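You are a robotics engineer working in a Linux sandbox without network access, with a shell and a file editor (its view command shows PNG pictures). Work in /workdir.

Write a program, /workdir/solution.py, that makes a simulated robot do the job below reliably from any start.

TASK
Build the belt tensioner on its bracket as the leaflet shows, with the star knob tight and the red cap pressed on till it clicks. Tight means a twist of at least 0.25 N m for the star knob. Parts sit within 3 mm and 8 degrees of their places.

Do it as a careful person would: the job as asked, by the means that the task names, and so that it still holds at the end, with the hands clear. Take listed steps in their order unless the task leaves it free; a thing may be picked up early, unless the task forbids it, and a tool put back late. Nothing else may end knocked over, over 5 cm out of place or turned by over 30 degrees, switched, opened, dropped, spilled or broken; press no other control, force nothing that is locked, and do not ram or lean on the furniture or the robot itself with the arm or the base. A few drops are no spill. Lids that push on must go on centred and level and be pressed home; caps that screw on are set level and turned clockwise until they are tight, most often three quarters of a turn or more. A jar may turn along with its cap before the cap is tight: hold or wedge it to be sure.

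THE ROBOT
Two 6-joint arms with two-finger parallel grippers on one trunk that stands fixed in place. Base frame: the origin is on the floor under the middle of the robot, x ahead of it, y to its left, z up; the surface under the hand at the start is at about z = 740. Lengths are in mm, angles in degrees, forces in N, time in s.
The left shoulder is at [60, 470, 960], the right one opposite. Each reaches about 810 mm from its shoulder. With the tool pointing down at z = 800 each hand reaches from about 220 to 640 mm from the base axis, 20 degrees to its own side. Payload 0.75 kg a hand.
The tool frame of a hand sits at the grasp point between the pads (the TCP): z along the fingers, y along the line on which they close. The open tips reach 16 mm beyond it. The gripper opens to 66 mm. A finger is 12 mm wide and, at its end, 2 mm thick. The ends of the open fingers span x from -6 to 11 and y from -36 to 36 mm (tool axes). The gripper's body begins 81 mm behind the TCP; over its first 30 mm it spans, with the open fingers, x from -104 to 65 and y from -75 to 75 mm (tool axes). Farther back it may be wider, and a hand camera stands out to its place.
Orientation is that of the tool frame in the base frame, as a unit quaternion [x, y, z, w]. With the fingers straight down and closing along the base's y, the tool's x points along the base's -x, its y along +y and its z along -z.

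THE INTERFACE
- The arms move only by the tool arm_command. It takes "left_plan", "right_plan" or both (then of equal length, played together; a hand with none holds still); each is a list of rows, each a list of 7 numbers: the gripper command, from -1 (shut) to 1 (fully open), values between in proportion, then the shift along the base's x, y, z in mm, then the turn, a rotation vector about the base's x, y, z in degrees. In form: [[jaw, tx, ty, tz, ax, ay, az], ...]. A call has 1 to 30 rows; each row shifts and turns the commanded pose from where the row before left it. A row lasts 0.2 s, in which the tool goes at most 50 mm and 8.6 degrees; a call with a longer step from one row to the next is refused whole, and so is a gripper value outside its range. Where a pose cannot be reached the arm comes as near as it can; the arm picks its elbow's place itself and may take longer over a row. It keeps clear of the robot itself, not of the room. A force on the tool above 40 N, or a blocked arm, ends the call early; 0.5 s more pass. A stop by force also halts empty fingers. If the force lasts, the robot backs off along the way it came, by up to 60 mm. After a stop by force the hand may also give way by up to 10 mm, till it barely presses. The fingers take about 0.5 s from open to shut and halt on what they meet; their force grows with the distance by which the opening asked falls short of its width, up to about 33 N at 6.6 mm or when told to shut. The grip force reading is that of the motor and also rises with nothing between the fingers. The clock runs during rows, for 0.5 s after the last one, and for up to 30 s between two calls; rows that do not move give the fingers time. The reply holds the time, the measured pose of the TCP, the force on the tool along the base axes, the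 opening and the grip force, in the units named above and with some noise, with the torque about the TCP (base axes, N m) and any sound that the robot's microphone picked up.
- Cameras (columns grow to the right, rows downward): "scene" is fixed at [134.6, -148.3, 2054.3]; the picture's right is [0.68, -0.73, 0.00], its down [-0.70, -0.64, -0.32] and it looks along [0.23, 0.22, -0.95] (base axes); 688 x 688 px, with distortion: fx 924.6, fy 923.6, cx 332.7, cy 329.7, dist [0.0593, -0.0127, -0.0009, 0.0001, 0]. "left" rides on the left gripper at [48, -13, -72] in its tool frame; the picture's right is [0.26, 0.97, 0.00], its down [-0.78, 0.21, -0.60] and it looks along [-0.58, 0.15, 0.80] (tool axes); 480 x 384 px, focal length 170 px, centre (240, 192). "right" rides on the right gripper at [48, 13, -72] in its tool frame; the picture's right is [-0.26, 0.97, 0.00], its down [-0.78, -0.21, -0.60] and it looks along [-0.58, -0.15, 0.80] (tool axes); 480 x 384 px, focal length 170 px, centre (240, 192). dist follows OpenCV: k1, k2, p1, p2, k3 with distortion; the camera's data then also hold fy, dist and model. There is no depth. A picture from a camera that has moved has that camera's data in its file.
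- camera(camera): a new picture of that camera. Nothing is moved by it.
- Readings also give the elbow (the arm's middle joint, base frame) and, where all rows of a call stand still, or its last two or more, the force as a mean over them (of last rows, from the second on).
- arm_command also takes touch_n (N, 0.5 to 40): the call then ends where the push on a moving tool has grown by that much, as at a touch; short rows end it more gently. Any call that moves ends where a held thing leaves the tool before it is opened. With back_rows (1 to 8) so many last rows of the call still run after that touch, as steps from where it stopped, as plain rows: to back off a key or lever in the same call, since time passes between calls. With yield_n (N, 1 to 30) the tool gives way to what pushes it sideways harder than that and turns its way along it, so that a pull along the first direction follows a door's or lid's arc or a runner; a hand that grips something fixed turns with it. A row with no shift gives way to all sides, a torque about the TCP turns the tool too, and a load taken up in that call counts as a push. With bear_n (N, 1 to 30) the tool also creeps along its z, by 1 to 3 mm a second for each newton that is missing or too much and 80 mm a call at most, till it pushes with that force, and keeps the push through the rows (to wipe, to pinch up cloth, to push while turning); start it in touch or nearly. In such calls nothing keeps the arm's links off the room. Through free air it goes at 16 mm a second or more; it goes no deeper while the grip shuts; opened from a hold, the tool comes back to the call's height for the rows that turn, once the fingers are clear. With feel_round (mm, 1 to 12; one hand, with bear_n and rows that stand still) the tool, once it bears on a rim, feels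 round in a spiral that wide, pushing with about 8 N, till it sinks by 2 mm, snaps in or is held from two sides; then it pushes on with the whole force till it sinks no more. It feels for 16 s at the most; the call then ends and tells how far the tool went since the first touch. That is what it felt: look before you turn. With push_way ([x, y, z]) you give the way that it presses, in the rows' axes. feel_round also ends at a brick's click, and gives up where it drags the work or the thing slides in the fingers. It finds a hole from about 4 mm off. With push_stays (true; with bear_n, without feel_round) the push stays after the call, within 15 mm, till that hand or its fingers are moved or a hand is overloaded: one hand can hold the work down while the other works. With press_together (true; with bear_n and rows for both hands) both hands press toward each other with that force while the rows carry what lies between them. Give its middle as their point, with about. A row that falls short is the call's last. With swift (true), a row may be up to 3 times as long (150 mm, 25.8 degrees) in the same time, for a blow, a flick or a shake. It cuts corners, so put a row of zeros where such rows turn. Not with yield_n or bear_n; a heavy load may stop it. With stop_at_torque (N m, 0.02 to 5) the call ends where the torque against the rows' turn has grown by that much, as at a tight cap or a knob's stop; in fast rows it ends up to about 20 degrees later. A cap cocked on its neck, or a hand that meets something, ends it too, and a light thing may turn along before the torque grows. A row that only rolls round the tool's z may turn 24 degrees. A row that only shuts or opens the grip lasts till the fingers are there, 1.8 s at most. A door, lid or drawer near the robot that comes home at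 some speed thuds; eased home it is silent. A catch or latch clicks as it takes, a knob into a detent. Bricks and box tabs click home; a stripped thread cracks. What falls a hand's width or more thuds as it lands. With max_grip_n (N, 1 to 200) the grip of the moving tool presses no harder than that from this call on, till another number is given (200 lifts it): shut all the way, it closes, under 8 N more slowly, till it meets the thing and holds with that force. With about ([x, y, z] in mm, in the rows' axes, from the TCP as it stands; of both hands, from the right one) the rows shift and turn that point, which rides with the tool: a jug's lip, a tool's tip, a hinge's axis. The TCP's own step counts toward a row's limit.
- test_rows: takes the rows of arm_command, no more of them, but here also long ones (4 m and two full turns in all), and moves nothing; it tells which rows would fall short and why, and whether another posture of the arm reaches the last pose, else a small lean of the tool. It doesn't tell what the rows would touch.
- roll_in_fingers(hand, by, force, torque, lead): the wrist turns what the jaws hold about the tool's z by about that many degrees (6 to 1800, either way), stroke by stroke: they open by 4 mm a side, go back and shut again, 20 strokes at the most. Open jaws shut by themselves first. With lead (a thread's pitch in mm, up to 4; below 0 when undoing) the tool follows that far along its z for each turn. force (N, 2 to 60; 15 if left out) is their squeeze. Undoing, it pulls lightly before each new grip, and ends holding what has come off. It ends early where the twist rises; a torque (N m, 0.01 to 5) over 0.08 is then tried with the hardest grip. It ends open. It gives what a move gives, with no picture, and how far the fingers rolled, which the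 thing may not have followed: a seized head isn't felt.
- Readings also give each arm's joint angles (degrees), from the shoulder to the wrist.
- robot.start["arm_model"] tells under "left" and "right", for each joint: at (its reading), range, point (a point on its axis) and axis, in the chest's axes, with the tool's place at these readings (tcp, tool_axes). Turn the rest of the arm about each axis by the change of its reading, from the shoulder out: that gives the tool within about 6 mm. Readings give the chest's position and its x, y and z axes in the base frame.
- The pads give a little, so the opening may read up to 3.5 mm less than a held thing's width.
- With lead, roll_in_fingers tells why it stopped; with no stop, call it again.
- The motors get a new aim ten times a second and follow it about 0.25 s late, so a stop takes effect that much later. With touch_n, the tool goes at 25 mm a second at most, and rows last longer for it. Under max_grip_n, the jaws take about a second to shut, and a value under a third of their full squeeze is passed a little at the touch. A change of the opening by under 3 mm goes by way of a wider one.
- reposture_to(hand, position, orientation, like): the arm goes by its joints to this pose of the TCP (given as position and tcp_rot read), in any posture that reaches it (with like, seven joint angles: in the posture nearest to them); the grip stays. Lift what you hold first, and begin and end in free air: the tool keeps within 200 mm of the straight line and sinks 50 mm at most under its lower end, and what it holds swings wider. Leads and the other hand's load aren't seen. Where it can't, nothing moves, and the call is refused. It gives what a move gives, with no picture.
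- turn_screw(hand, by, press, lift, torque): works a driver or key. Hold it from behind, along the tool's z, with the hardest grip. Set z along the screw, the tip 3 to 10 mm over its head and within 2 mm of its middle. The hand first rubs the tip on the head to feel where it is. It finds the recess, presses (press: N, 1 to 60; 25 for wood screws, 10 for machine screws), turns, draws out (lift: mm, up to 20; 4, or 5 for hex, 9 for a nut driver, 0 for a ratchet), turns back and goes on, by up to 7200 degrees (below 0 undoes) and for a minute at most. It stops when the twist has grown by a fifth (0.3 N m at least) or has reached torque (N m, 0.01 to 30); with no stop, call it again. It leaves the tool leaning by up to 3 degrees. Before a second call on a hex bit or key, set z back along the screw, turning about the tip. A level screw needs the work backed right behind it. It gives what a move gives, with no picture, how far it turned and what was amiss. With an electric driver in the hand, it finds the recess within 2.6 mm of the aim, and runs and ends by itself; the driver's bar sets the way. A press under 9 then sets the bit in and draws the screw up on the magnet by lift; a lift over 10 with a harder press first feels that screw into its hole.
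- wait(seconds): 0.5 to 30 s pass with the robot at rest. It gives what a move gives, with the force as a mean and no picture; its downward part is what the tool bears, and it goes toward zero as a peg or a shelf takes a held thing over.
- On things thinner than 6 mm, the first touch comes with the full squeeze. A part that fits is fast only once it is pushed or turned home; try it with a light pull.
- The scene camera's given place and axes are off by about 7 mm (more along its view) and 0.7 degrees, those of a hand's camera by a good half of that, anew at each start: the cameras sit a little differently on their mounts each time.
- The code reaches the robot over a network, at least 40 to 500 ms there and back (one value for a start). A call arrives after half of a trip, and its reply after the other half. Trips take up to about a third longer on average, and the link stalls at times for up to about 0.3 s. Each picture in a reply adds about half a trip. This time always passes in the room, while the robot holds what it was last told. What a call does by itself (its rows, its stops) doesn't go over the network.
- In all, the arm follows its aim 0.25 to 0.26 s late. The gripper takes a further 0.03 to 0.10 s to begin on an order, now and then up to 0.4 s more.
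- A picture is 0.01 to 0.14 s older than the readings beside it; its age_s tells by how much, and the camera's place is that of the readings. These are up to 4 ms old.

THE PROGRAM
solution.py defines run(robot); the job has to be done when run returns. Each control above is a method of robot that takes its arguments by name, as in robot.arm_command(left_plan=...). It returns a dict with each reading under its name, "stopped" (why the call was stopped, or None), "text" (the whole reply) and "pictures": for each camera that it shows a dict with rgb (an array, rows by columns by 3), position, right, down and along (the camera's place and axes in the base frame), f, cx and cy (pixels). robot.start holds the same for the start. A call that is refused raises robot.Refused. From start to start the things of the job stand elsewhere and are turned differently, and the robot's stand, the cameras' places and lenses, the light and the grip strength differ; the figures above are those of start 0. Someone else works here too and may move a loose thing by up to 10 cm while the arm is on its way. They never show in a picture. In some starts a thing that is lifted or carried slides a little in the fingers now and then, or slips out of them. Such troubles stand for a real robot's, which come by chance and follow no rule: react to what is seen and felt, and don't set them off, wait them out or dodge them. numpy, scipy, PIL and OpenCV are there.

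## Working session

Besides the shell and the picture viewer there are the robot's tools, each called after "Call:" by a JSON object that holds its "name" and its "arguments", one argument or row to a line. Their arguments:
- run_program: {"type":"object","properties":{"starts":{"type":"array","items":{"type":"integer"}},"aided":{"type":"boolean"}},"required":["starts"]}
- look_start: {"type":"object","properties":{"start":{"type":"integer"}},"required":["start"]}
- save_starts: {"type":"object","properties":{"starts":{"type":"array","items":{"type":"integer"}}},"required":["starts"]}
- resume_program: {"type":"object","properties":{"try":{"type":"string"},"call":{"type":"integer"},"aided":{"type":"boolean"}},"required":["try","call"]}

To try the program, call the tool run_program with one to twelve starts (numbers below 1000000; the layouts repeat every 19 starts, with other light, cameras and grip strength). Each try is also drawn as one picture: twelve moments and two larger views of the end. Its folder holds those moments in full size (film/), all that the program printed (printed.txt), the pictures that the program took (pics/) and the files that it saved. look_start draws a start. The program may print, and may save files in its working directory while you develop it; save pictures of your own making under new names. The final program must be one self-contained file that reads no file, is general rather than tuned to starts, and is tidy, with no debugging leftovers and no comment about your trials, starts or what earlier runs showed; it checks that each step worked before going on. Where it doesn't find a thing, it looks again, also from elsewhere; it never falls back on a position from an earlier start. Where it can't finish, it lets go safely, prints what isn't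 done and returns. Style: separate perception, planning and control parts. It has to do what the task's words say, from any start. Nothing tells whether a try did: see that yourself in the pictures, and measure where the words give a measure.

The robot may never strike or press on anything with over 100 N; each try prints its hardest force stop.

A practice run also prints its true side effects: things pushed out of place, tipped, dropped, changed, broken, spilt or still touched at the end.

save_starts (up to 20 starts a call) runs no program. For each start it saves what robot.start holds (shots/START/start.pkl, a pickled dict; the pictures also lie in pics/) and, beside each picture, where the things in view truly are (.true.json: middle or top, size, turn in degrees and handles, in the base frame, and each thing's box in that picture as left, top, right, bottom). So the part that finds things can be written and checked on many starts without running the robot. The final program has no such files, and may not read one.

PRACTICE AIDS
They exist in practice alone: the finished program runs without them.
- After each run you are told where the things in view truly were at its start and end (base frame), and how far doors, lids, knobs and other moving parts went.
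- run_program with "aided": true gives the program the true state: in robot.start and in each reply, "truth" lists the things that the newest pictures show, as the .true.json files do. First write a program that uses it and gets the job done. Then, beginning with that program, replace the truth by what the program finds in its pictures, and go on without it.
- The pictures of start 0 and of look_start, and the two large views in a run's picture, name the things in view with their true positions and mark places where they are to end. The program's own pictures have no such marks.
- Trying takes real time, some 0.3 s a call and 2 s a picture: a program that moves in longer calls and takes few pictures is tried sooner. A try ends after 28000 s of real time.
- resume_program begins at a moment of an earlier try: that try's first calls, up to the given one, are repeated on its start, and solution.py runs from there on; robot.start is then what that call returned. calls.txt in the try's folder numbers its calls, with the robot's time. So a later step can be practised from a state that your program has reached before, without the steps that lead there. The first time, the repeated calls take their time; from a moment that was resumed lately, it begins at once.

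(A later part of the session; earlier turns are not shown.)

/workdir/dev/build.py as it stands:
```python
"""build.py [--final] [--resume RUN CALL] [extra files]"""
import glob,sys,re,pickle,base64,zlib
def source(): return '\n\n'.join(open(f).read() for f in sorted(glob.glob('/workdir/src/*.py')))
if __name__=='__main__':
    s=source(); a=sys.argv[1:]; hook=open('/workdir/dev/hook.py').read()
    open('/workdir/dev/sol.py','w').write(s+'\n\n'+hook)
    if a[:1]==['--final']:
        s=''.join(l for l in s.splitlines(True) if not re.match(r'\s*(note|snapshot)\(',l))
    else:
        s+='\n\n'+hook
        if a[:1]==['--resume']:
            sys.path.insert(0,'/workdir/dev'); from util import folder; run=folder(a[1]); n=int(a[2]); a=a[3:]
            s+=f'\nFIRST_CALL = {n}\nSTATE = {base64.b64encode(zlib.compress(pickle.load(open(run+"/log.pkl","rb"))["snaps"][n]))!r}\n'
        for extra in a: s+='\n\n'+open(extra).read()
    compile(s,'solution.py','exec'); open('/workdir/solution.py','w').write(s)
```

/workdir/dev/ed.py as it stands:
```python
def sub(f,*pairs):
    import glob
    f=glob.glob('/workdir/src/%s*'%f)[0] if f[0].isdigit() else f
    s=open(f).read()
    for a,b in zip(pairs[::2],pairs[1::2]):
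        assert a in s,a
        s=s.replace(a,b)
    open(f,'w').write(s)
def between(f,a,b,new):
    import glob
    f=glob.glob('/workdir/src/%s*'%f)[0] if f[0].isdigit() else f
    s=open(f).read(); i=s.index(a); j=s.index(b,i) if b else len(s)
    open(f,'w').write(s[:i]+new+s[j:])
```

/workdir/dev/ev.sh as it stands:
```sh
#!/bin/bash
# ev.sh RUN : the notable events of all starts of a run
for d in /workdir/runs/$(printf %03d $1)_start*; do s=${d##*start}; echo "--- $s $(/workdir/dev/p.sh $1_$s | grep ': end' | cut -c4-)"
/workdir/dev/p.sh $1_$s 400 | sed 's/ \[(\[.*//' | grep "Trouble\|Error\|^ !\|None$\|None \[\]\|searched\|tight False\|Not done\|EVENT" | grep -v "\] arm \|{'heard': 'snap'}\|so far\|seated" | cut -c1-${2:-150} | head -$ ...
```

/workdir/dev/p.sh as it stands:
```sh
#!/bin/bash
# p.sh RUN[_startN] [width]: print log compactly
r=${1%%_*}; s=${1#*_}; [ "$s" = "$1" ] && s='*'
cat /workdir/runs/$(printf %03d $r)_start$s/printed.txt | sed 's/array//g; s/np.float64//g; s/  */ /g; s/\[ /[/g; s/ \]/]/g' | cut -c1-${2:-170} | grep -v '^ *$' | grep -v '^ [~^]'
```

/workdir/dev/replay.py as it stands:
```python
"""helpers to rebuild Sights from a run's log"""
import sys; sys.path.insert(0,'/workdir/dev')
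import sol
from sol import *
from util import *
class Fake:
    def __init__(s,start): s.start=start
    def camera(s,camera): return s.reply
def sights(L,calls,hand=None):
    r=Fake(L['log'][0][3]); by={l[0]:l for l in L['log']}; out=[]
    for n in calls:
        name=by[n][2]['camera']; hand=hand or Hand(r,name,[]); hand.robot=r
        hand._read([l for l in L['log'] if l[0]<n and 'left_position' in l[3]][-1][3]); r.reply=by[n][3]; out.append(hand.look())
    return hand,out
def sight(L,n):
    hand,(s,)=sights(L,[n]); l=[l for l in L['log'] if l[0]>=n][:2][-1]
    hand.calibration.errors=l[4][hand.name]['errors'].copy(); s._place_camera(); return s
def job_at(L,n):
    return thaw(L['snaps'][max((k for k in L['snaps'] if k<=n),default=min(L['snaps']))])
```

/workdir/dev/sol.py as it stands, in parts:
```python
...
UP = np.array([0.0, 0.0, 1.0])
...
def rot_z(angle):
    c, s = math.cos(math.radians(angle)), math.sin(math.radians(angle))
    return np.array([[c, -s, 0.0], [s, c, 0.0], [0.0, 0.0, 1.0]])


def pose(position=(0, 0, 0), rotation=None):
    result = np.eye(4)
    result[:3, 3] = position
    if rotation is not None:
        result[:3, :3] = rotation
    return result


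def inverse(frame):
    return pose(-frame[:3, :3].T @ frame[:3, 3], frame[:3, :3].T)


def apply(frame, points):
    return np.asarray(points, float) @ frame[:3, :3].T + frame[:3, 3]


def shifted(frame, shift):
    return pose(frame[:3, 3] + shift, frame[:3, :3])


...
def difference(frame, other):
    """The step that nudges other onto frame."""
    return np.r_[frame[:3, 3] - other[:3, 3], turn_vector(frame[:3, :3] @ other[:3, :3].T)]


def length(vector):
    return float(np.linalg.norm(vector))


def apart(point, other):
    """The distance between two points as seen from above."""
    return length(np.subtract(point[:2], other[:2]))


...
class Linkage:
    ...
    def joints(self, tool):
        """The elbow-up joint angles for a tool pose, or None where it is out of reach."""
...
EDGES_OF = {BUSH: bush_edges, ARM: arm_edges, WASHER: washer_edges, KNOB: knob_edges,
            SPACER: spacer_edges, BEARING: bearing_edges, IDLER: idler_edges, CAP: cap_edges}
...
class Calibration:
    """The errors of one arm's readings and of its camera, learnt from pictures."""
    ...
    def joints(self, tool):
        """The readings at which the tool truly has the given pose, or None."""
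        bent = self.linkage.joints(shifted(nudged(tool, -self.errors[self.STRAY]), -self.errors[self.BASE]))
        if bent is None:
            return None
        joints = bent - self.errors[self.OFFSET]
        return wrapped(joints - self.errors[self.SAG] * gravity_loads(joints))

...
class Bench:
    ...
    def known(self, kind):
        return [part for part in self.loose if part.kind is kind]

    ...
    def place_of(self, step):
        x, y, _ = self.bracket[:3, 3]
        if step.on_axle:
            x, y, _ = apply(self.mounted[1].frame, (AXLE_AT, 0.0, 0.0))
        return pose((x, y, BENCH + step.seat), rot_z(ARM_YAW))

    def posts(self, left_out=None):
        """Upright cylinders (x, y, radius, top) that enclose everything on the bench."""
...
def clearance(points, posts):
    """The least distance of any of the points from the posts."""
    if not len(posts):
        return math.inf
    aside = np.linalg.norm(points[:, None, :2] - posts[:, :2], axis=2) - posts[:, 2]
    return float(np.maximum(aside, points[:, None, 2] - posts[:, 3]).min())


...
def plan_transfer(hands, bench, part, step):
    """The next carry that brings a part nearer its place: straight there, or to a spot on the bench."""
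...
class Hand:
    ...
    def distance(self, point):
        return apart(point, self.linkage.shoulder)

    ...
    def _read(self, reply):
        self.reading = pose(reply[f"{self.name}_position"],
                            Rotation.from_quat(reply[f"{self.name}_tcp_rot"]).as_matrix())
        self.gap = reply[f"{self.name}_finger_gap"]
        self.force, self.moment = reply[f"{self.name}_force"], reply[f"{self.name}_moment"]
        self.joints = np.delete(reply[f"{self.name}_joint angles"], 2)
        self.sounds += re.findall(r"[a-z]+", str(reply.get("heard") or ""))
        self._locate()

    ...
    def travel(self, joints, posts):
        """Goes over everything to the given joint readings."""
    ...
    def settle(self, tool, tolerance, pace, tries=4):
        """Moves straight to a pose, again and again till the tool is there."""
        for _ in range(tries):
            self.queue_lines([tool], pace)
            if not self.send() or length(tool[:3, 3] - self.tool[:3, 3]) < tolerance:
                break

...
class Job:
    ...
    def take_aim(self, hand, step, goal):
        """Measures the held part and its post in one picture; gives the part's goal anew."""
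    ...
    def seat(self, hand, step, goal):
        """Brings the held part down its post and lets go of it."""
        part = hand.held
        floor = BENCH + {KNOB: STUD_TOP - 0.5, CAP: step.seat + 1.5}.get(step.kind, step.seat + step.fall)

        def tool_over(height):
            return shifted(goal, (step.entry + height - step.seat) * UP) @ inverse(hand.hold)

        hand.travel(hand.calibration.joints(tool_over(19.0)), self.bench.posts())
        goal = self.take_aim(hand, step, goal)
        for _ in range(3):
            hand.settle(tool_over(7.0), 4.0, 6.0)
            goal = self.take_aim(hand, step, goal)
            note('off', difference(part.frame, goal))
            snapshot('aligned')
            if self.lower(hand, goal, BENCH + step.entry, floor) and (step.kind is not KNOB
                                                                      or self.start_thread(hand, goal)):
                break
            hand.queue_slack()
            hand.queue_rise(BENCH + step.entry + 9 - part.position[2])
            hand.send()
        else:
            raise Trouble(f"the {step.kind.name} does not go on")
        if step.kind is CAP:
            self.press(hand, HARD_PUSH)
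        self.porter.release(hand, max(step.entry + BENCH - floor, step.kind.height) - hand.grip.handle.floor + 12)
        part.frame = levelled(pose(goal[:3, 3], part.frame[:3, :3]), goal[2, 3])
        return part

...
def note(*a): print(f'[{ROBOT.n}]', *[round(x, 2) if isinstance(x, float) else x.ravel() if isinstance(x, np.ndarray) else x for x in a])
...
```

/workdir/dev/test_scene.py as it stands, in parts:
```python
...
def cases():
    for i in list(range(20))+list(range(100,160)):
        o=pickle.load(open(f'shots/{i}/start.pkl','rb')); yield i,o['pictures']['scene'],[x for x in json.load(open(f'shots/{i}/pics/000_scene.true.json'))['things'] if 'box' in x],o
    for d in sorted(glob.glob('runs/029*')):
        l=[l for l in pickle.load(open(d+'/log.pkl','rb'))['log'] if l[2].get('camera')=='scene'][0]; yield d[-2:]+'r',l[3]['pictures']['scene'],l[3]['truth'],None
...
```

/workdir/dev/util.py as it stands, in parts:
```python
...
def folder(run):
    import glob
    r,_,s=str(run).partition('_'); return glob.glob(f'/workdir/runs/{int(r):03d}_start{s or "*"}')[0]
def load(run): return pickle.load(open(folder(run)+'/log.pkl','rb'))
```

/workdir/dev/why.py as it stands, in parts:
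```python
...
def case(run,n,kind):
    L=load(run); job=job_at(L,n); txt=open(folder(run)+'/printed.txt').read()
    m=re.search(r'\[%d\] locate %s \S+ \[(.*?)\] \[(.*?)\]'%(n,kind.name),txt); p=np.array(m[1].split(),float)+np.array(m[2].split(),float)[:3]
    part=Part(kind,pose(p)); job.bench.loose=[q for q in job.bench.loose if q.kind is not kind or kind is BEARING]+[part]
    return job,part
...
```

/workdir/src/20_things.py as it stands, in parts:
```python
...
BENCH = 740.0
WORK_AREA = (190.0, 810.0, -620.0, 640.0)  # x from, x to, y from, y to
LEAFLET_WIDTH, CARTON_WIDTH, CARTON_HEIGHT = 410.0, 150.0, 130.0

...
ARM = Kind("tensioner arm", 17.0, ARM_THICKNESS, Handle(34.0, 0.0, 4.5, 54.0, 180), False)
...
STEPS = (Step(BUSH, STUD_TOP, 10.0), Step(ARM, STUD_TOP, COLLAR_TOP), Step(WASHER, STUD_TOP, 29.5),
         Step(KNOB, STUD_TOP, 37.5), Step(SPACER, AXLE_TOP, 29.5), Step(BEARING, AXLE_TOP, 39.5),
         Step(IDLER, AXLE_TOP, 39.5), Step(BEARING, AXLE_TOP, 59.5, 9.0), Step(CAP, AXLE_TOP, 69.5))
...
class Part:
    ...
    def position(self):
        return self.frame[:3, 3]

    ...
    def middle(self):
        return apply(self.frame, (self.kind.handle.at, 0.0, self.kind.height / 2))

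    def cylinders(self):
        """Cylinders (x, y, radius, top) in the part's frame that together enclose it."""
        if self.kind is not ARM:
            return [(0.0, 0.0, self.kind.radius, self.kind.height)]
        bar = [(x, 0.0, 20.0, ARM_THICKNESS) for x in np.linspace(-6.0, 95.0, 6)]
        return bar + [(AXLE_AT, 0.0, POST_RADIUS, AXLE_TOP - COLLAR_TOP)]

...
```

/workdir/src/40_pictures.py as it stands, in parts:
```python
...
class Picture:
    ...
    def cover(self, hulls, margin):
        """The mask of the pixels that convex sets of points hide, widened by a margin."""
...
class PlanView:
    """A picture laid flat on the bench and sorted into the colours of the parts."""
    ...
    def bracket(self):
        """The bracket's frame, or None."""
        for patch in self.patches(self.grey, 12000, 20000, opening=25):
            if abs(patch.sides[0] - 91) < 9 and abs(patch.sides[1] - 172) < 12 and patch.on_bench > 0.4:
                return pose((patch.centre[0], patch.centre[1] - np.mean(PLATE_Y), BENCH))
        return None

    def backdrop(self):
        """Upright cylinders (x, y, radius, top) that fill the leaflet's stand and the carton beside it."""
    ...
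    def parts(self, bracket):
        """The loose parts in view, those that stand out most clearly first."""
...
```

View /workdir/view/a.png

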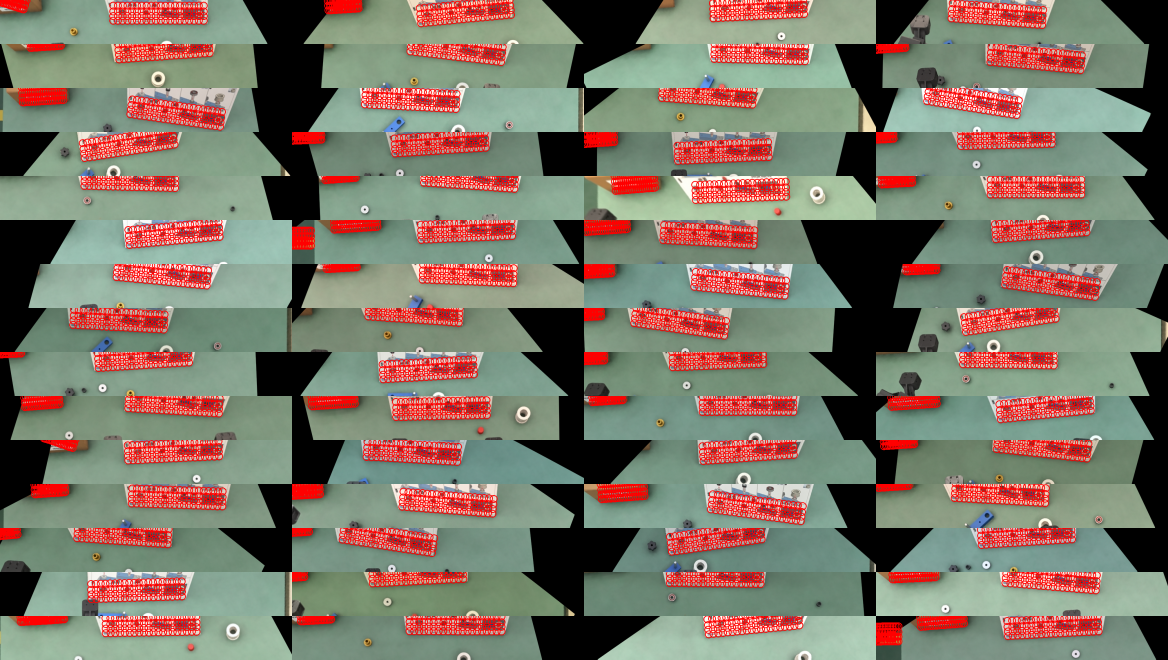

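```bash
cd /workdir && cat > /tmp/e.py <<'EOF'
import sys; sys.path.insert(0,'/workdir/dev')
from ed import *
sub('20','410.0, 150.0','400.0, 150.0')
between('90','''        def tool_over(height):''','''            note('off',''','''        def tool_over(height):
            return shifted(goal, (step.entry + height - step.seat) * UP) @ inverse(hand.hold)

        hand.travel(hand.calibration.joints(tool_over(19.0)), self.bench.posts())
        goal = self.take_aim(hand, step, goal)
        for attempt in range(6):
            hand.settle(tool_over(8.0), 3.0, 6.0)
            goal = self.take_aim(hand, step, goal)
            off = difference(part.frame, goal)
            if attempt % 2 == 0 and max(length(off[:2]), length(off[3:5])) > 2.5:
                continue
''')
EOF
python3 /tmp/e.py; python3 dev/build.py; cat > dev/layouts.py <<'EOF'
import sys,time; sys.path.insert(0,'/workdir/dev')
from replay import *
KN={k.name:k for k in EDGES_OF}; out={}
for lay in range(19):
    T=[]; B=[]
    ids=[i for i in list(range(20))+list(range(100,160)) if i%19==lay]
    for i in ids:
        for c in ['scene','left','right']:
            for t in json.load(open(f'shots/{i}/pics/000_{c}.true.json'))['things']:
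                if t['name'] in KN and not any(u['name']==t['name'] and apart(u['centre'],t['centre'])<8 for u in T): T.append(t)
    for i in ids:
        pic=Picture(pickle.load(open(f'shots/{i}/start.pkl','rb'))['pictures']['scene']); v=PlanView(pic,pic.cover([],0)); b=v.bracket()
        if b is None: continue
        D=[p.position[:2]-t['centre'][:2] for p in v.parts(b) for t in T if t['name']==p.kind.name and p.kind is not ARM and apart(p.position,t['centre'])<50]
        d=np.median(D,axis=0); B.append((np.std(D,axis=0).sum(),b[:2,3]-d,np.array(v.backdrop())-(*d,0,0)))
    if not B: print(lay,'none'); continue
    _,b,P=min(B,key=lambda e:e[0]); out[lay]=(T,b,P); print(lay,len(T),b.round(),end=' | ')
pickle.dump(out,open('dev/layouts.pkl','wb'))
EOF
python3 dev/layouts.py; cat > dev/test_plan.py <<'EOF'
"""test_plan.py MOVE seeds... : plan all layouts with random calibration errors and parts moved by MOVE mm"""
import sys,time; sys.path.insert(0,'/workdir/dev')
from replay import *
KN={k.name:k for k in EDGES_OF}; LAY=pickle.load(open('dev/layouts.pkl','rb')); start=pickle.load(open('shots/0/start.pkl','rb')); move=float(sys.argv[1]); N=0; bad=0
for seed in map(int,sys.argv[2:]):
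  for lay,(T,b,P) in LAY.items():
    rng=np.random.default_rng(seed*100+lay); job=Job(Fake(start)); s=''
    for h in job.hands: h.calibration.errors[:12]=rng.normal(size=12)*Calibration.SPREAD[:12]*np.r_[[0.8]*6,[0.5]*6]
    job.bench.bracket=pose((*b,BENCH)); job.bench.backdrop=list(P+np.r_[rng.normal(size=2)*6,0,0])
    for t in T: k=KN[t['name']]; job.bench.loose.append(Part(k,pose(t['centre'][:2]+[740],rot_z(t['yaw']))@pose((-44.5 if k is ARM else 0,0,0))))
    for step in STEPS:
        c=job.bench.known(step.kind); G=job.bench.place_of(step)
        if not c: job.bench.mounted.append(Part(step.kind,G)); continue
        p=c[0]; F=p.frame; posts=job.bench.posts(p)
        for _ in range(50*bool(move)):
            p.frame=shifted(F,rot_z(rng.uniform(0,360))[:,0]*rng.uniform(0.4,1)*move)
            if clearance(apply(p.frame,[(x,y,0) for x,y,_,_ in p.cylinders()]),posts)>p.kind.radius+12 and p.middle[0]>240: break
        else: p.frame=F
        u=f"{step.kind.name.split()[-1]}{p.middle[:2].round().astype(int)}d{min(h.distance(p.middle) for h in job.hands):.0f} "; worst=0; N+=1
        for n in range(3):
            t=time.time(); tr=plan_transfer(job.hands,job.bench,p,step); t=time.time()-t
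            if tr is None: u+='NONE '; worst=99; bad+=1; break
            for h in job.hands: h.parked=h is not tr.grip.hand
            u+=f'{tr.grip.hand.name[0]}{tr.grip.lean}:{tr.cost:.1f}'+(f'({t:.0f}s) ' if t>12 else ' '); p.frame=tr.goal; worst=max(worst,tr.cost,t/2)
            if tr.mounts: break
        if worst>(20 if move else 7): s+=u+'| '
        p.frame=G; job.bench.loose.remove(p); job.bench.mounted.append(p)
    if s: print(seed,lay,s)
print(bad,'of',N)
EOF
(timeout 550 python3 dev/test_plan.py 0 1 2 3 > /tmp/a.txt &  timeout 550 python3 dev/test_plan.py 100 1 2 > /tmp/b.txt; wait); echo; cat /tmp/a.txt /tmp/b.txt
```

```text
0 9 [519. 144.] | 1 9 [519. 193.] | 2 9 [569.  94.] | 3 9 [520.  -5.] | 4 9 [519.  -5.] | 5 9 [519.  94.] | 6 9 [520.  -4.] | 7 9 [ 519. -104.] | 8 9 [520.  95.] | 9 9 [519.  -4.] | 10 9 [520.  95.] | 11 9 [519.  -5.] | 12 9 [520. 143.] | 13 9 [519.  -4.] | 14 9 [518. 143.] | 15 9 [519. 193.] | 16 9 [518. 193.] | 17 9 [519. 144.] | 18 9 [519. 145.] | 
1 0 arm[625 148]d651 l27:3.5(19s) l27:0.1 | 
2 0 arm[625 148]d651 l27:3.5(16s) l27:0.1 | 
3 0 arm[625 148]d651 l27:3.5(17s) l27:0.1 | 
0 of 513
1 3 spacer[655 -41]d734 NONE | 
1 8 spacer[670 -29]d753 NONE | 
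2 1 cap[628  30]d719 NONE | 
2 16 spacer[677 -50]d746 NONE | 
4 of 342
```

Call:
{"name": "run_program", "arguments": {
  "starts": [47,55,102,209,210,211,212,213,214,215,217,222],
  "aided": true
}}

```text
start 47: the program ran to its end; ended at 723 s after 371 calls; force stops 0; side effects: none; picture: runs/035_start47/film.png
truly, at the start (base frame, mm): flanged bush middle [578.0, 124.0, 750.0], turned 70.0 degrees; tensioner arm middle [429.0, 374.0, 771.0], turned 167.0 degrees; clamp washer middle [413.0, 237.0, 744.0], turned -55.0 degrees; axle spacer middle [350.0, -123.0, 745.0], turned 71.0 degrees; sealed bearing middle [538.0, -192.0, 745.0], turned 30.0 degrees; flanged idler middle [639.0, -41.0, 755.0], turned 32.0 degrees; sealed bearing middle [585.0, -249.0, 745.0], turned 1.0 degrees; star knob middle [434.0, 120.0, 752.0], turned 70.0 degrees; retaining cap middle [434.0, -257.0, 747.0], turned -6.0 degrees
truly, at the end (base frame, mm): tensioner arm middle [520.0, -49.0, 787.0], turned -90.0 degrees; clamp washer middle [520.0, -5.0, 774.0], turned -99.0 degrees; axle spacer middle [519.0, -95.0, 775.0], turned 42.0 degrees; sealed bearing middle [519.0, -95.0, 785.0], turned 35.0 degrees; flanged idler middle [520.0, -95.0, 795.0], turned 72.0 degrees; sealed bearing middle [519.0, -95.0, 805.0], turned 23.0 degrees; star knob middle [520.0, -5.0, 789.0], turned -47.0 degrees; retaining cap middle [519.0, -95.0, 818.0], turned 33.0 degrees

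start 55: the program ran to its end; ended at 468 s after 257 calls; force stops 0; side effects: none; picture: runs/035_start55/film.png
truly, at the start (base frame, mm): flanged bush middle [391.0, 30.0, 750.0], turned -101.0 degrees; tensioner arm middle [605.0, 276.0, 771.0], turned -48.0 degrees; clamp washer middle [453.0, 312.0, 744.0], turned -128.0 degrees; axle spacer middle [501.0, -17.0, 745.0], turned 89.0 degrees; sealed bearing middle [517.0, -79.0, 745.0], turned -177.0 degrees; flanged idler middle [634.0, 137.0, 755.0], turned -147.0 degrees; sealed bearing middle [436.0, -82.0, 745.0], turned 112.0 degrees; star knob middle [724.0, 343.0, 752.0], turned 129.0 degrees; retaining cap middle [516.0, 250.0, 747.0], turned -47.0 degrees
truly, at the end (base frame, mm): tensioner arm middle [520.0, 100.0, 787.0], turned -90.0 degrees; clamp washer middle [520.0, 144.0, 774.0], turned -122.0 degrees; sealed bearing middle [521.0, 55.0, 805.0], turned -160.0 degrees; flanged idler middle [521.0, 55.0, 795.0], turned -168.0 degrees; star knob middle [520.0, 145.0, 789.0], turned 18.0 degrees; retaining cap middle [520.0, 55.0, 818.0], turned -52.0 degrees

start 102: the program ran to its end; ended at 511 s after 294 calls; force stops 0; side effects: none; picture: runs/035_start102/film.png
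truly, at the start (base frame, mm): flanged bush middle [488.0, 267.0, 750.0], turned -28.0 degrees; tensioner arm middle [518.0, 45.0, 771.0], turned 163.0 degrees; clamp washer middle [646.0, -212.0, 744.0], turned 32.0 degrees; axle spacer middle [610.0, -107.0, 745.0], turned 91.0 degrees; sealed bearing middle [433.0, -288.0, 745.0], turned 179.0 degrees; flanged idler middle [473.0, -396.0, 755.0], turned 103.0 degrees; sealed bearing middle [415.0, -138.0, 745.0], turned -42.0 degrees; star knob middle [283.0, 39.0, 752.0], turned 35.0 degrees; retaining cap middle [585.0, -321.0, 747.0], turned 45.0 degrees
truly, at the end (base frame, mm): flanged bush middle [520.0, -105.0, 760.0], turned -79.0 degrees; tensioner arm middle [520.0, -149.0, 787.0], turned -90.0 degrees; clamp washer middle [520.0, -104.0, 774.0], turned 49.0 degrees; sealed bearing middle [520.0, -195.0, 805.0], turned 167.0 degrees; flanged idler middle [520.0, -195.0, 795.0], turned 137.0 degrees; sealed bearing middle [520.0, -195.0, 785.0], turned -48.0 degrees; star knob middle [520.0, -105.0, 789.0], turned -72.0 degrees; retaining cap middle [520.0, -195.0, 818.0], turned 70.0 degrees

start 209: the program ran to its end; ended at 544 s after 276 calls; force stops 1, the hardest at 40 N; side effects: none; picture: runs/035_start209/film.png
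truly, at the start (base frame, mm): flanged bush middle [408.0, 126.0, 750.0], turned 137.0 degrees; tensioner arm middle [625.0, 157.0, 771.0], turned -90.0 degrees; clamp washer middle [480.0, 419.0, 744.0], turned 0.0 degrees; axle spacer middle [456.0, -21.0, 745.0], turned -93.0 degrees; sealed bearing middle [433.0, 35.0, 745.0], turned -160.0 degrees; flanged idler middle [611.0, 4.0, 755.0], turned -109.0 degrees; sealed bearing middle [503.0, -132.0, 745.0], turned 87.0 degrees; star knob middle [336.0, 283.0, 752.0], turned 171.0 degrees; retaining cap middle [383.0, -249.0, 747.0], turned 125.0 degrees
truly, at the end (base frame, mm): tensioner arm middle [521.0, 101.0, 787.0], turned -89.0 degrees; clamp washer middle [520.0, 145.0, 774.0], turned -6.0 degrees; sealed bearing middle [521.0, 55.0, 785.0], turned -155.0 degrees; flanged idler middle [521.0, 55.0, 795.0], turned -58.0 degrees; sealed bearing middle [521.0, 55.0, 805.0], turned 119.0 degrees; star knob middle [520.0, 145.0, 789.0], turned 80.0 degrees; retaining cap middle [521.0, 55.0, 818.0], turned -172.0 degrees

start 210: the program ran to its end; ended at 500 s after 220 calls; force stops 1, the hardest at 40 N; side effects: none; picture: runs/035_start210/film.png
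truly, at the start (base frame, mm): flanged bush middle [392.0, 263.0, 750.0], turned 119.0 degrees; tensioner arm middle [573.0, 404.0, 771.0], turned 45.0 degrees; clamp washer middle [676.0, 212.0, 744.0], turned -52.0 degrees; axle spacer middle [370.0, -147.0, 745.0], turned 133.0 degrees; sealed bearing middle [434.0, -57.0, 745.0], turned -134.0 degrees; flanged idler middle [600.0, -150.0, 755.0], turned -53.0 degrees; sealed bearing middle [398.0, 165.0, 745.0], turned 81.0 degrees; star knob middle [552.0, 307.0, 752.0], turned 164.0 degrees; retaining cap middle [610.0, 95.0, 747.0], turned -53.0 degrees
truly, at the end (base frame, mm): tensioner arm middle [519.0, 151.0, 787.0], turned -91.0 degrees; clamp washer middle [520.0, 195.0, 774.0], turned -89.0 degrees; axle spacer middle [370.0, -147.0, 745.0], turned 133.0 degrees; sealed bearing middle [434.0, -57.0, 745.0], turned -134.0 degrees; flanged idler middle [600.0, -150.0, 755.0], turned -53.0 degrees; sealed bearing middle [398.0, 165.0, 745.0], turned 81.0 degrees; star knob middle [520.0, 195.0, 789.0], turned 60.0 degrees; retaining cap middle [610.0, 95.0, 747.0], turned -53.0 degrees

start 211: the program ran to its end; ended at 589 s after 317 calls; force stops 0; side effects: none; picture: runs/035_start211/film.png
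truly, at the start (base frame, mm): flanged bush middle [552.0, 210.0, 750.0], turned 112.0 degrees; tensioner arm middle [314.0, 172.0, 771.0], turned -37.0 degrees; clamp washer middle [371.0, 42.0, 744.0], turned -58.0 degrees; axle spacer middle [676.0, -377.0, 745.0], turned -65.0 degrees; sealed bearing middle [706.0, 253.0, 745.0], turned -31.0 degrees; flanged idler middle [588.0, -218.0, 755.0], turned 9.0 degrees; sealed bearing middle [588.0, -290.0, 745.0], turned 142.0 degrees; star knob middle [508.0, 511.0, 752.0], turned 52.0 degrees; retaining cap middle [481.0, 70.0, 747.0], turned 145.0 degrees
truly, at the end (base frame, mm): tensioner arm middle [571.0, 50.0, 787.0], turned -90.0 degrees; clamp washer middle [570.0, 95.0, 774.0], turned -32.0 degrees; sealed bearing middle [570.0, 5.0, 805.0], turned -50.0 degrees; flanged idler middle [570.0, 5.0, 795.0], turned 40.0 degrees; star knob middle [570.0, 95.0, 789.0], turned -19.0 degrees; retaining cap middle [570.0, 5.0, 818.0], turned 123.0 degrees

start 212: the program ran to its end; ended at 714 s after 312 calls; force stops 0; side effects: none; picture: runs/035_start212/film.png
truly, at the start (base frame, mm): flanged bush middle [539.0, 253.0, 750.0], turned 109.0 degrees; tensioner arm middle [300.0, 23.0, 771.0], turned -75.0 degrees; clamp washer middle [648.0, 330.0, 744.0], turned 171.0 degrees; axle spacer middle [615.0, 17.0, 745.0], turned 33.0 degrees; sealed bearing middle [389.0, -413.0, 745.0], turned 61.0 degrees; flanged idler middle [498.0, -267.0, 755.0], turned 161.0 degrees; sealed bearing middle [268.0, -195.0, 745.0], turned -43.0 degrees; star knob middle [421.0, 20.0, 752.0], turned -79.0 degrees; retaining cap middle [357.0, -211.0, 747.0], turned 32.0 degrees
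truly, at the end (base frame, mm): tensioner arm middle [520.0, -50.0, 787.0], turned -89.0 degrees; clamp washer middle [520.0, -6.0, 774.0], turned 122.0 degrees; axle spacer middle [521.0, -95.0, 775.0], turned -30.0 degrees; sealed bearing middle [521.0, -95.0, 805.0], turned 125.0 degrees; flanged idler middle [522.0, -95.0, 795.0], turned -167.0 degrees; star knob middle [520.0, -5.0, 789.0], turned -173.0 degrees; retaining cap middle [521.0, -95.0, 818.0], turned 2.0 degrees

start 213: the program ran to its end; ended at 554 s after 302 calls; force stops 0; side effects: none; picture: runs/035_start213/film.png
truly, at the start (base frame, mm): flanged bush middle [303.0, 228.0, 750.0], turned -19.0 degrees; tensioner arm middle [472.0, 72.0, 771.0], turned -133.0 degrees; clamp washer middle [610.0, 310.0, 744.0], turned 77.0 degrees; axle spacer middle [385.0, -104.0, 745.0], turned 165.0 degrees; sealed bearing middle [584.0, -275.0, 745.0], turned -41.0 degrees; flanged idler middle [729.0, -351.0, 755.0], turned -129.0 degrees; sealed bearing middle [372.0, -194.0, 745.0], turned 35.0 degrees; star knob middle [459.0, 203.0, 752.0], turned -65.0 degrees; retaining cap middle [666.0, -171.0, 747.0], turned -81.0 degrees
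truly, at the end (base frame, mm): tensioner arm middle [520.0, -49.0, 787.0], turned -90.0 degrees; clamp washer middle [520.0, -5.0, 774.0], turned 33.0 degrees; sealed bearing middle [520.0, -94.0, 805.0], turned -11.0 degrees; flanged idler middle [520.0, -94.0, 795.0], turned -85.0 degrees; sealed bearing middle [520.0, -95.0, 785.0], turned 4.0 degrees; star knob middle [520.0, -5.0, 789.0], turned 155.0 degrees; retaining cap middle [520.0, -94.0, 818.0], turned -78.0 degrees

start 214: the program ran to its end; ended at 482 s after 256 calls; force stops 0; side effects: none; picture: runs/035_start214/film.png
truly, at the start (base frame, mm): flanged bush middle [688.0, 314.0, 750.0], turned -124.0 degrees; tensioner arm middle [382.0, 380.0, 771.0], turned 73.0 degrees; clamp washer middle [471.0, 231.0, 744.0], turned -52.0 degrees; axle spacer middle [549.0, 187.0, 745.0], turned -106.0 degrees; sealed bearing middle [534.0, -163.0, 745.0], turned 146.0 degrees; flanged idler middle [611.0, -96.0, 755.0], turned 64.0 degrees; sealed bearing middle [447.0, -253.0, 745.0], turned 129.0 degrees; star knob middle [574.0, 253.0, 752.0], turned 70.0 degrees; retaining cap middle [429.0, 78.0, 747.0], turned -59.0 degrees
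truly, at the end (base frame, mm): tensioner arm middle [520.0, 51.0, 787.0], turned -90.0 degrees; clamp washer middle [520.0, 94.0, 774.0], turned -46.0 degrees; axle spacer middle [521.0, 5.0, 775.0], turned -109.0 degrees; sealed bearing middle [521.0, 5.0, 805.0], turned 150.0 degrees; flanged idler middle [521.0, 6.0, 795.0], turned 82.0 degrees; star knob middle [520.0, 95.0, 789.0], turned -15.0 degrees; retaining cap middle [521.0, 5.0, 818.0], turned -71.0 degrees

start 215: the program ran to its end; ended at 593 s after 287 calls; force stops 0; side effects: none; picture: runs/035_start215/film.png
truly, at the start (base frame, mm): flanged bush middle [431.0, 98.0, 750.0], turned -78.0 degrees; tensioner arm middle [459.0, 399.0, 771.0], turned -162.0 degrees; clamp washer middle [398.0, -95.0, 744.0], turned -137.0 degrees; axle spacer middle [543.0, -359.0, 745.0], turned 70.0 degrees; sealed bearing middle [574.0, -183.0, 745.0], turned 125.0 degrees; flanged idler middle [613.0, -311.0, 755.0], turned -44.0 degrees; sealed bearing middle [440.0, -360.0, 745.0], turned 167.0 degrees; star knob middle [572.0, 62.0, 752.0], turned 51.0 degrees; retaining cap middle [316.0, -182.0, 747.0], turned -50.0 degrees
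truly, at the end (base frame, mm): tensioner arm middle [520.0, -49.0, 787.0], turned -90.0 degrees; clamp washer middle [520.0, -6.0, 774.0], turned -123.0 degrees; sealed bearing middle [520.0, -95.0, 805.0], turned 130.0 degrees; flanged idler middle [520.0, -95.0, 795.0], turned -5.0 degrees; star knob middle [520.0, -5.0, 789.0], turned -17.0 degrees; retaining cap middle [520.0, -95.0, 818.0], turned -87.0 degrees

start 217: the program ran to its end; ended at 518 s after 275 calls; force stops 0; side effects: none; picture: runs/035_start217/film.png
truly, at the start (base frame, mm): flanged bush middle [349.0, 165.0, 750.0], turned 68.0 degrees; tensioner arm middle [577.0, 307.0, 771.0], turned -154.0 degrees; clamp washer middle [583.0, 215.0, 744.0], turned 73.0 degrees; axle spacer middle [628.0, -65.0, 745.0], turned 30.0 degrees; sealed bearing middle [405.0, 186.0, 745.0], turned 4.0 degrees; flanged idler middle [527.0, -139.0, 755.0], turned 0.0 degrees; sealed bearing middle [442.0, -145.0, 745.0], turned 59.0 degrees; star knob middle [435.0, -53.0, 752.0], turned 85.0 degrees; retaining cap middle [513.0, 195.0, 747.0], turned 142.0 degrees
truly, at the end (base frame, mm): tensioner arm middle [521.0, 51.0, 787.0], turned -90.0 degrees; clamp washer middle [520.0, 95.0, 774.0], turned 58.0 degrees; flanged idler middle [521.0, 6.0, 795.0], turned 26.0 degrees; sealed bearing middle [521.0, 6.0, 805.0], turned 89.0 degrees; star knob middle [520.0, 95.0, 789.0], turned 51.0 degrees; retaining cap middle [521.0, 5.0, 818.0], turned 112.0 degrees

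start 222: the program ran to its end; ended at 592 s after 316 calls; force stops 0; side effects: none; picture: runs/035_start222/film.png
truly, at the start (base frame, mm): flanged bush middle [405.0, 70.0, 750.0], turned 23.0 degrees; tensioner arm middle [522.0, 191.0, 771.0], turned -65.0 degrees; clamp washer middle [609.0, 371.0, 744.0], turned 23.0 degrees; axle spacer middle [597.0, -291.0, 745.0], turned 61.0 degrees; sealed bearing middle [489.0, -190.0, 745.0], turned 70.0 degrees; flanged idler middle [351.0, -47.0, 755.0], turned 138.0 degrees; sealed bearing middle [576.0, -178.0, 745.0], turned 93.0 degrees; star knob middle [655.0, 181.0, 752.0], turned 10.0 degrees; retaining cap middle [331.0, -147.0, 747.0], turned 84.0 degrees
truly, at the end (base frame, mm): tensioner arm middle [520.0, -50.0, 787.0], turned -89.0 degrees; clamp washer middle [520.0, -6.0, 774.0], turned -31.0 degrees; sealed bearing middle [522.0, -95.0, 785.0], turned 64.0 degrees; flanged idler middle [522.0, -95.0, 795.0], turned 118.0 degrees; sealed bearing middle [522.0, -95.0, 805.0], turned 100.0 degrees; star knob middle [520.0, -5.0, 789.0], turned -93.0 degrees; retaining cap middle [521.0, -95.0, 818.0], turned 47.0 degrees
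```

```bash
cd /workdir; dev/ev.sh 35 130 9
```

```text
--- 102 call 294 real 878s: end
--- 209 call 276 real 905s: end
 ! 111 arm_command {'stopped': 'stopped in row 4 (left hand): the force on the tool passed its limit at 40 N (the readings are fro
--- 210 call 220 real 877s: end
Trouble: the star knob is not on the stud.
 ! 154 arm_command {'stopped': 'stopped in row 21 (left hand): the force on the tool passed its limit at 40 N (the readings are fr
Trouble: the star knob is not on the stud.
 ! 163 arm_command {'stopped': 'stopped in row 17 (left hand): the held thing left the tool; the commanded pose is now the measure
Trouble: the star knob is not on the stud.
 ! 173 arm_command {'stopped': 'stopped in row 14 (left hand): the held thing left the tool; the commanded pose is now the measure
Trouble: the star knob is not on the stud.
Trouble: the left arm was stopped on its way.
Trouble: the left arm was stopped on its way.
--- 211 call 317 real 987s: end
 ! 231 arm_command {'stopped': 'stopped in row 8 (right hand): the held thing left the tool; the commanded pose is now the measure
Trouble: the flanged idler has slipped out of the fingers.
Trouble: the right arm was stopped on its way.
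--- 212 call 312 real 1155s: end
Trouble: the sealed bearing has slipped out of the fingers.
--- 213 call 302 real 906s: end
[112] locate star knob 0/90 [451.14 199.71 740.] None
--- 214 call 256 real 767s: end
--- 215 call 287 real 1048s: end
--- 217 call 275 real 882s: end
--- 222 call 316 real 992s: end
[290] EVENT tamped 0.72
--- 47 call 371 real 1246s: end
[23] locate flanged bush 2/91 [589.92 120.51 740.] None
Trouble: the fingers missed the flanged bush.
 ! 69 arm_command {'stopped': 'stopped in row 11 (left hand): the held thing left the tool; the commanded pose is now the measured
Trouble: the tensioner arm has slipped out of the fingers.
 ! 284 arm_command {'stopped': 'stopped in row 10 (right hand): the held thing left the tool; the commanded pose is now the measur
Trouble: the flanged idler has slipped out of the fingers.
[347] EVENT tamped 0.4
--- 55 call 257 real 876s: end
```

```bash
cd /workdir && sed -i "s/grep -v '^ \[~^\]'/grep -v '^ [~^]' | grep -v \"{'stops so far\"/" dev/p.sh; dev/p.sh 35_210 170 | sed 's/ \[(\[/ /; s/\.0\b//g' | awk '/pull/{f=1} f' | head -72 | cut -c1-140; dev/p.sh 35_209 150 | sed 's/ \[(\[.*//' | grep -B7 -A4 "111 arm_command"
```

```text
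[115] pull 0.7 [10.9, -6.7, -17.6]
== call 116 real 401s: tighten
[116] stroke left 0 19
[119] bracket 132/132
[121] turned 180 0.04 35.6 [-5.2, 3.7, 1.4] [0.69 -0.21 -1.15 0.43 0.46 0.05]
[123] turned 360 0.06 35.3 [-5, 2.5, 1.7] [0.01 0.01 -0.67 0.69 0.71 0.41]
[125] turned 540 0.01 35 [1.1, -0.1, -0.1] [0.62 -0.58 -1.41 0.84 0.77 0.21]
[127] turned 720 0.07 35.6 [-5.3, 3.1, 3.8] [0.6 -0.4 0.66 0.53 0.66 0.15]
[129] turned 900 0.07 35.2 [-2.6, 1.2, 0.1] [-0.12 0.39 -1.21 0.53 0.66 0.4]
[131] turned 1080 0.09 35.3 [3.7, -1.6, 1.8] [0.59 -0.21 -0.38 0.54 0.65 0.66]
[133] turned 1260 0.05 35.5 [3.4, -1.8, 4.2] [0.81 -0.58 -0.15 0.75 0.55 0.41]
[135] turned 1290 0.06 35.4 [-0.9, 0.5, -1] [-0.22 0.46 -0.18 0.02 -0.26 0.71]
[136] turned 1320 0.13 35.4 [-9.8, 6.2, 3.7] [0.24 0.58 -0.66 0.09 -0.14 0.61]
[137] turned 1350 0.03 35.4 [-3.4, 1.9, 1.3] [0.54 0.35 -0.51 0.13 0.34 0.58]
[138] turned 1380 0.11 35.4 [-8.5, 5.8, 0.7] [0.71 -0.1 -0.77 0.27 0.53 0.65]
[139] turned 1410 0.18 35.4 [-4.5, 2.3, -0.2] [0.78 -0.13 -0.93 0.5 0.65 1.21]
[140] turned 1440 0.27 35.4 [-4.4, 2.2, 0.8] [0.61 -0.48 -0.7 0.82 0.63 2.1]
[142] turned 1470 0.48 35.4 [6.2, -5.4, 0.7] [0.13 -0.39 -1.18 -0.46 -0.01 3.55]
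[143] turned 1500 0.51 35.5 [-6.3, 4.4, -0.4] [1.65 5.68 -1.18 0.04 0.35 3.65]
[144] turned 1530 0.24 32.3 [3.8, 0.5, 0.8] [9.71 9.65 -1.18 -0. -0.32 3.41]
[145] turned 1560 0.02 21.6 [24.5, -10.9, -11.4] [20.17 4.89 -0.2 -1.34 -2.37 3.99]
Trouble: the star knob is not on the stud.
== call 145 real 598s: trouble
== call 146 real 601s: star knob
[148] overview [505.62 196.88] [('bearing', ([385., 166.])), ('bearing', ([424., -54.])), ('cap', ([596., 99.])), ('spacer', ([361., -145.])
[150] seated 103/103 67/72 [-0.05 0.2 0.45 0.19 0.27 -1.62] 520, 195, 789], [778, 801], 88, 0)]
== call 150 real 611s: tighten
[150] stroke left 0 16
[152] bracket 137/137
 ! 154 arm_command {'stopped': 'stopped in row 21 (left hand): the force on the tool passed its limit at 40 N (the readings are from after t
[154] turned 150 -0.2 14.8 [0.5, 0.2, -5.6] [19.89 5.7 -0.37 -1.47 -4.02 4.35]
Trouble: the star knob is not on the stud.
== call 154 real 625s: trouble
== call 155 real 628s: star knob
[157] overview [505.62 196.88] [('bearing', ([385., 166.])), ('bearing', ([424., -54.])), ('cap', ([596., 99.])), ('spacer', ([361., -145.])
[159] seated 151/151 67/72 [-0.14 0.11 0.41 0.3 0.69 -14.01] 520, 195, 789], [778, 801], 76, 0)]
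== call 159 real 635s: tighten
[159] stroke left 10 13
[161] bracket 192/192
 ! 163 arm_command {'stopped': 'stopped in row 17 (left hand): the held thing left the tool; the commanded pose is now the measured one', 's
[163] turned 120 0.2 0 [-8.9, 5.2, 1] [12.81 19.71 4.95 1.93 1.09 17.75]
Trouble: the star knob is not on the stud.
== call 163 real 681s: trouble
== call 164 real 682s: star knob
[166] overview [505.62 196.88] [('bearing', ([385., 166.])), ('bearing', ([424., -54.])), ('cap', ([596., 99.])), ('spacer', ([361., -145.])
[168] seated 149/149 66/72 [-0.15 0.16 0.43 0.28 0.57 -17.36] 520, 195, 789], [778, 801], 72, 0)]
== call 168 real 693s: tighten
[168] stroke left 0 10
[171] bracket 129/129
 ! 173 arm_command {'stopped': 'stopped in row 14 (left hand): the held thing left the tool; the commanded pose is now the measured one', 's
[173] turned 90 0.08 0 [2, -0.6, 0] [-13.68 -20.72 -0.5 -0.08 -0.68 12.28]
Trouble: the star knob is not on the stud.
== call 173 real 707s: trouble
== call 174 real 709s: star knob
[176] overview [505.62 196.88] [('bearing', ([385., 166.])), ('bearing', ([424., -54.])), ('cap', ([596., 99.])), ('spacer', ([361., -145.])
[178] seated 121/121 67/72 [-0.14 0.23 0.61 0.08 0.38 -21.46] 520, 195, 789], [778, 801], 68, 0)]
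== call 178 real 718s: tighten
[178] stroke left -22 13
Trouble: the left arm was stopped on its way.
== call 179 real 721s: trouble
== call 180 real 723s: star knob
[182] overview [505.62 196.88] [('bearing', ([385., 166.])), ('bearing', ([424., -54.])), ('cap', ([596., 99.])), ('spacer', ([361., -145.])
[184] seated 126/126 65/72 [-0.05 0.2 0.37 0.25 0.34 -21.42] 520, 195, 789], [778, 801], 68, 0)]
== call 184 real 731s: tighten
[184] stroke left -22 10
Trouble: the left arm was stopped on its way.
== call 185 real 734s: trouble
== call 186 real 735s: star knob
[188] overview [505.62 196.88] [('bearing', ([385., 166.])), ('bearing', ([424., -54.])), ('cap', ([596., 99.])), ('spacer', ([361., -145.])
[190] seated 147/147 66/72 [-0.15 0.13 0.55 0.43 0.39 -21.11] 520, 195, 789], [778, 801], 68, 0)]
== call 190 real 747s: tighten
[190] stroke left -15 10
[106] hold 68/68 35.0 [0.18 0.05 0.83 0.88 -0.2 0.18]
[108] bracket 129/129 [-0.07 0.14 0.19]
[108] hold 67/69 35.0 [0.21 0.03 0.73 0.8 -0.24 0.17]
[110] bracket 134/134 [-0.02 0.07 0.04]
[110] hold 65/68 35.0 [0.21 0.03 0.7 0.83 -0.22 0.03]
[110] off [-0.61 -0.55 13.34 -0.04 0.36 -0.24]
== call 110 real 405s: aligned
 ! 111 arm_command {'stopped': 'stopped in row 4 (left hand): the force on the tool passed its limit at 40 N (the readings are from after the stop); t
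[111] down -0.46 [0.11 -0.25 1.98] [-4.5, 4.0, 0.0]
[112] down -4.5 [0.43 -0.29 1.87] [-6.5, 3.3, 13.2]
[114] pull 0.61 [13.5, -9.2, -15.6]
== call 115 real 418s: tighten
```

```bash
cd /workdir && python3 - <<'EOF'
import sys,glob; sys.path.insert(0,'/workdir/dev')
from replay import *
for run in '35_210','35_211':
    L=load(run); txt=open(folder(run)+'/printed.txt').read()
    for n in map(int,re.findall(r'on its way.\n== call (\d+)',txt)):
        for l in L['log'][n-2:n+2]:
            if l[1]=='arm_command':
                h=list(l[2])[0][:-5]; print(run,l[0],len(l[2][h+'_plan']),'cmd',l[4][h]['command'].round(1),'read',l[3][h+'_joint angles'],l[3][h+'_position'],l[3][h+'_force'])
        print()
for d in sorted(glob.glob('runs/03[45]*')+glob.glob('runs/029*')):
    R=re.findall(r'turned (\S+) (\S+) (\S+) \[.*?\] \[(.*)\]',open(d+'/printed.txt').read())
    if R: print(d[6:].replace('start',''),R[-1][0],'free<=',max(float(r[1]) for r in R[:6]),*[f"{r[1]}({np.hypot(*np.array(r[3].split(),float)[:2]):.0f})" for r in R[-6:]])
EOF
```

```text
35_210 177 11 cmd [ 24.3  14.1 116.4  34.3  27.8 114.2] read [23.0, 15.3, 0.0, 117.7, 38.8, 28.3, 110.1] [436.6, 245.6, 855.4] [0.0, 0.2, 2.2]
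35_210 179 18 cmd [ 37.4  31.   88.4 -23.6  38.1  53.3] read [37.6, 32.0, 0.0, 89.4, -25.7, 38.3, 57.8] [521.5, 182.4, 849.6] [0.6, -0.6, 2.3]
35_210 180 6 cmd [ 37.3  27.2  86.5 -22.4  41.1  51.6] read [37.6, 30.1, 0.0, 88.5, -24.8, 40.8, 56.2] [522.3, 183.3, 869.5] [0.1, -0.3, -5.2]

35_210 183 11 cmd [ 23.2  14.4 115.8  35.7  28.5 113.1] read [22.1, 15.9, 0.0, 116.7, 39.8, 28.8, 109.2] [443.5, 247.6, 856.0] [0.6, 0.6, 2.9]
35_210 185 20 cmd [ 34.1  29.   91.9 -12.   32.1  23. ] read [34.3, 30.0, 0.0, 93.2, -15.1, 31.6, 28.1] [521.4, 188.1, 848.4] [1.4, -0.8, 3.8]
35_210 186 6 cmd [ 34.1  25.3  90.1 -11.   35.4  21.7] read [34.4, 27.7, 0.0, 92.8, -14.5, 34.1, 27.2] [520.1, 189.2, 868.6] [0.9, 0.5, -4.1]

35_210 216 13 cmd [ -10.4  -12.    97.9    2.5   92.1 -107.6] read [-10.1, -10.6, 0.0, 101.6, 0.1, 88.8, -103.9] [359.2, 522.7, 1060.8] [6.6, 1.1, 1.7]
35_210 218 14 cmd [  39.2   14.4  114.1  -30.6   30.6 -119.3] read [39.7, 16.4, 0.0, 117.1, -41.1, 27.9, -104.4] [437.1, 236.7, 851.6] [-1.3, 0.5, 2.0]
35_210 219 6 cmd [  39.2   10.2  112.   -27.1   33.7 -123.2] read [39.8, 13.0, 0.0, 116.4, -36.6, 30.0, -109.5] [436.0, 234.3, 876.5] [-0.2, 0.8, -5.3]

35_211 239 30 cmd [ 19.2  42.5  80.9  44.8  29.4 110.3] read [21.4, 37.8, 0.0, 84.1, 25.9, 30.5, 54.5] [587.3, -216.1, 833.2] [2.9, 1.6, 1.9]
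35_211 240 11 cmd [ 19.2  42.5  80.9  44.8  29.4 110.3] read [19.6, 42.9, 0.0, 84.1, 47.4, 26.0, 106.3] [599.1, -210.0, 803.3] [-2.3, -1.3, 2.7]
35_211 241 6 cmd [ 19.4  38.4  80.7  41.1  31.5 114.2] read [19.6, 40.5, 0.0, 84.1, 42.4, 27.9, 112.0] [597.7, -211.7, 822.5] [1.4, 0.8, -4.3]

29_39 1500.0 free<= 0.1 0.07(2) 0.01(2) 0.22(2) 0.41(2) 0.44(0) 0.61(3)
29_41 1500.0 free<= 0.13 0.07(0) 0.11(1) 0.13(1) 0.37(1) 0.49(0) 0.87(1)
29_43 1500.0 free<= 0.07 0.06(1) 0.04(0) 0.2(0) 0.35(0) 0.45(0) 0.68(1)
29_44 1500.0 free<= 0.14 0.1(1) 0.19(1) 0.18(1) 0.47(1) 0.5(1) 0.64(1)
29_45 1500.0 free<= 0.09 0.04(2) 0.09(2) 0.17(2) 0.35(2) 0.59(0) 0.53(0)
29_46 1500.0 free<= 0.05 0.04(2) 0.05(2) 0.11(2) 0.28(3) 0.52(1) 0.7(1)
29_49 1560.0 free<= 0.11 0.16(1) 0.32(1) 0.15(0) 0.76(1) 0.49(1) 0.58(1)
29_51 1500.0 free<= 0.1 0.09(1) 0.19(0) 0.29(1) 0.49(1) 0.58(1) 0.68(1)
29_53 1500.0 free<= 0.08 0.04(1) 0.05(2) 0.11(2) 0.39(2) 0.45(2) 0.62(3)
34_102 1500.0 free<= 0.08 -0.01(0) 0.06(1) 0.17(1) 0.39(1) 0.63(0) 0.55(1)
34_105 1500.0 free<= 0.06 -0.01(0) 0.05(1) 0.22(1) 0.39(0) 0.44(1) 0.39(1)
34_107 1500.0 free<= 0.07 0.04(1) 0.05(1) 0.19(1) 0.35(2) 0.41(2) 0.74(4)
34_109 1500.0 free<= 0.1 0.09(0) 0.09(1) 0.13(0) 0.32(1) 0.46(0) 0.48(0)
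34_111 1530.0 free<= 0.1 0.05(1) 0.15(1) 0.35(1) 0.39(4) 0.33(4) 0.35(3)
34_112 1530.0 free<= 0.08 0.09(1) 0.16(1) 0.3(1) 0.5(1) 0.47(1) 0.49(8)
34_113 1500.0 free<= 0.11 0.04(1) 0.03(1) 0.17(1) 0.34(1) 0.45(0) 0.74(3)
34_125 1500.0 free<= 0.13 0.09(1) 0.15(1) 0.21(0) 0.51(0) 0.56(1) 0.48(0)
34_41 1500.0 free<= 0.12 0.09(1) 0.12(1) 0.14(1) 0.35(1) 0.48(1) 0.89(0)
34_42 1500.0 free<= 0.12 0.1(3) 0.17(3) 0.28(1) 0.53(2) 0.62(1) 0.56(2)
34_47 1500.0 free<= 0.16 0.13(1) 0.11(0) 0.24(0) 0.51(1) 0.47(1) 0.44(1)
35_102 1500.0 free<= 0.07 0.01(0) 0.07(0) 0.21(1) 0.43(1) 0.62(1) 0.39(2)
35_209 1500.0 free<= 0.08 0.13(1) 0.09(0) 0.22(0) 0.37(0) 0.52(1) 0.64(1)
35_210 990.0 free<= 0.09 0.29(7) 0.27(7) 0.24(7) 0.21(9) 0.24(9) 0.04(25)
35_211 1530.0 free<= 0.16 0.14(0) 0.1(1) 0.43(1) 0.55(0) 0.31(2) 0.53(1)
35_212 1500.0 free<= 0.14 0.1(1) 0.16(1) 0.21(1) 0.46(1) 0.53(1) 0.65(1)
35_213 1500.0 free<= 0.14 0.14(1) 0.18(1) 0.17(1) 0.43(0) 0.54(0) 0.47(2)
35_214 1500.0 free<= 0.1 0.05(0) 0.07(0) 0.18(1) 0.33(1) 0.48(1) 0.36(1)
35_215 1530.0 free<= 0.1 0.15(1) 0.2(1) 0.38(2) 0.15(2) 0.73(1) 0.42(1)
35_217 1500.0 free<= 0.05 0.04(1) 0.05(1) 0.18(1) 0.32(1) 0.52(1) 0.32(1)
35_222 1500.0 free<= 0.14 0.1(1) 0.17(1) 0.28(0) 0.5(1) 0.61(0) 0.63(0)
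35_47 1500.0 free<= 0.16 0.1(1) 0.11(1) 0.24(1) 0.46(1) 0.55(1) 0.5(1)
35_55 1500.0 free<= 0.13 0.02(1) 0.06(1) 0.13(1) 0.36(2) 0.5(1) 0.43(1)
```

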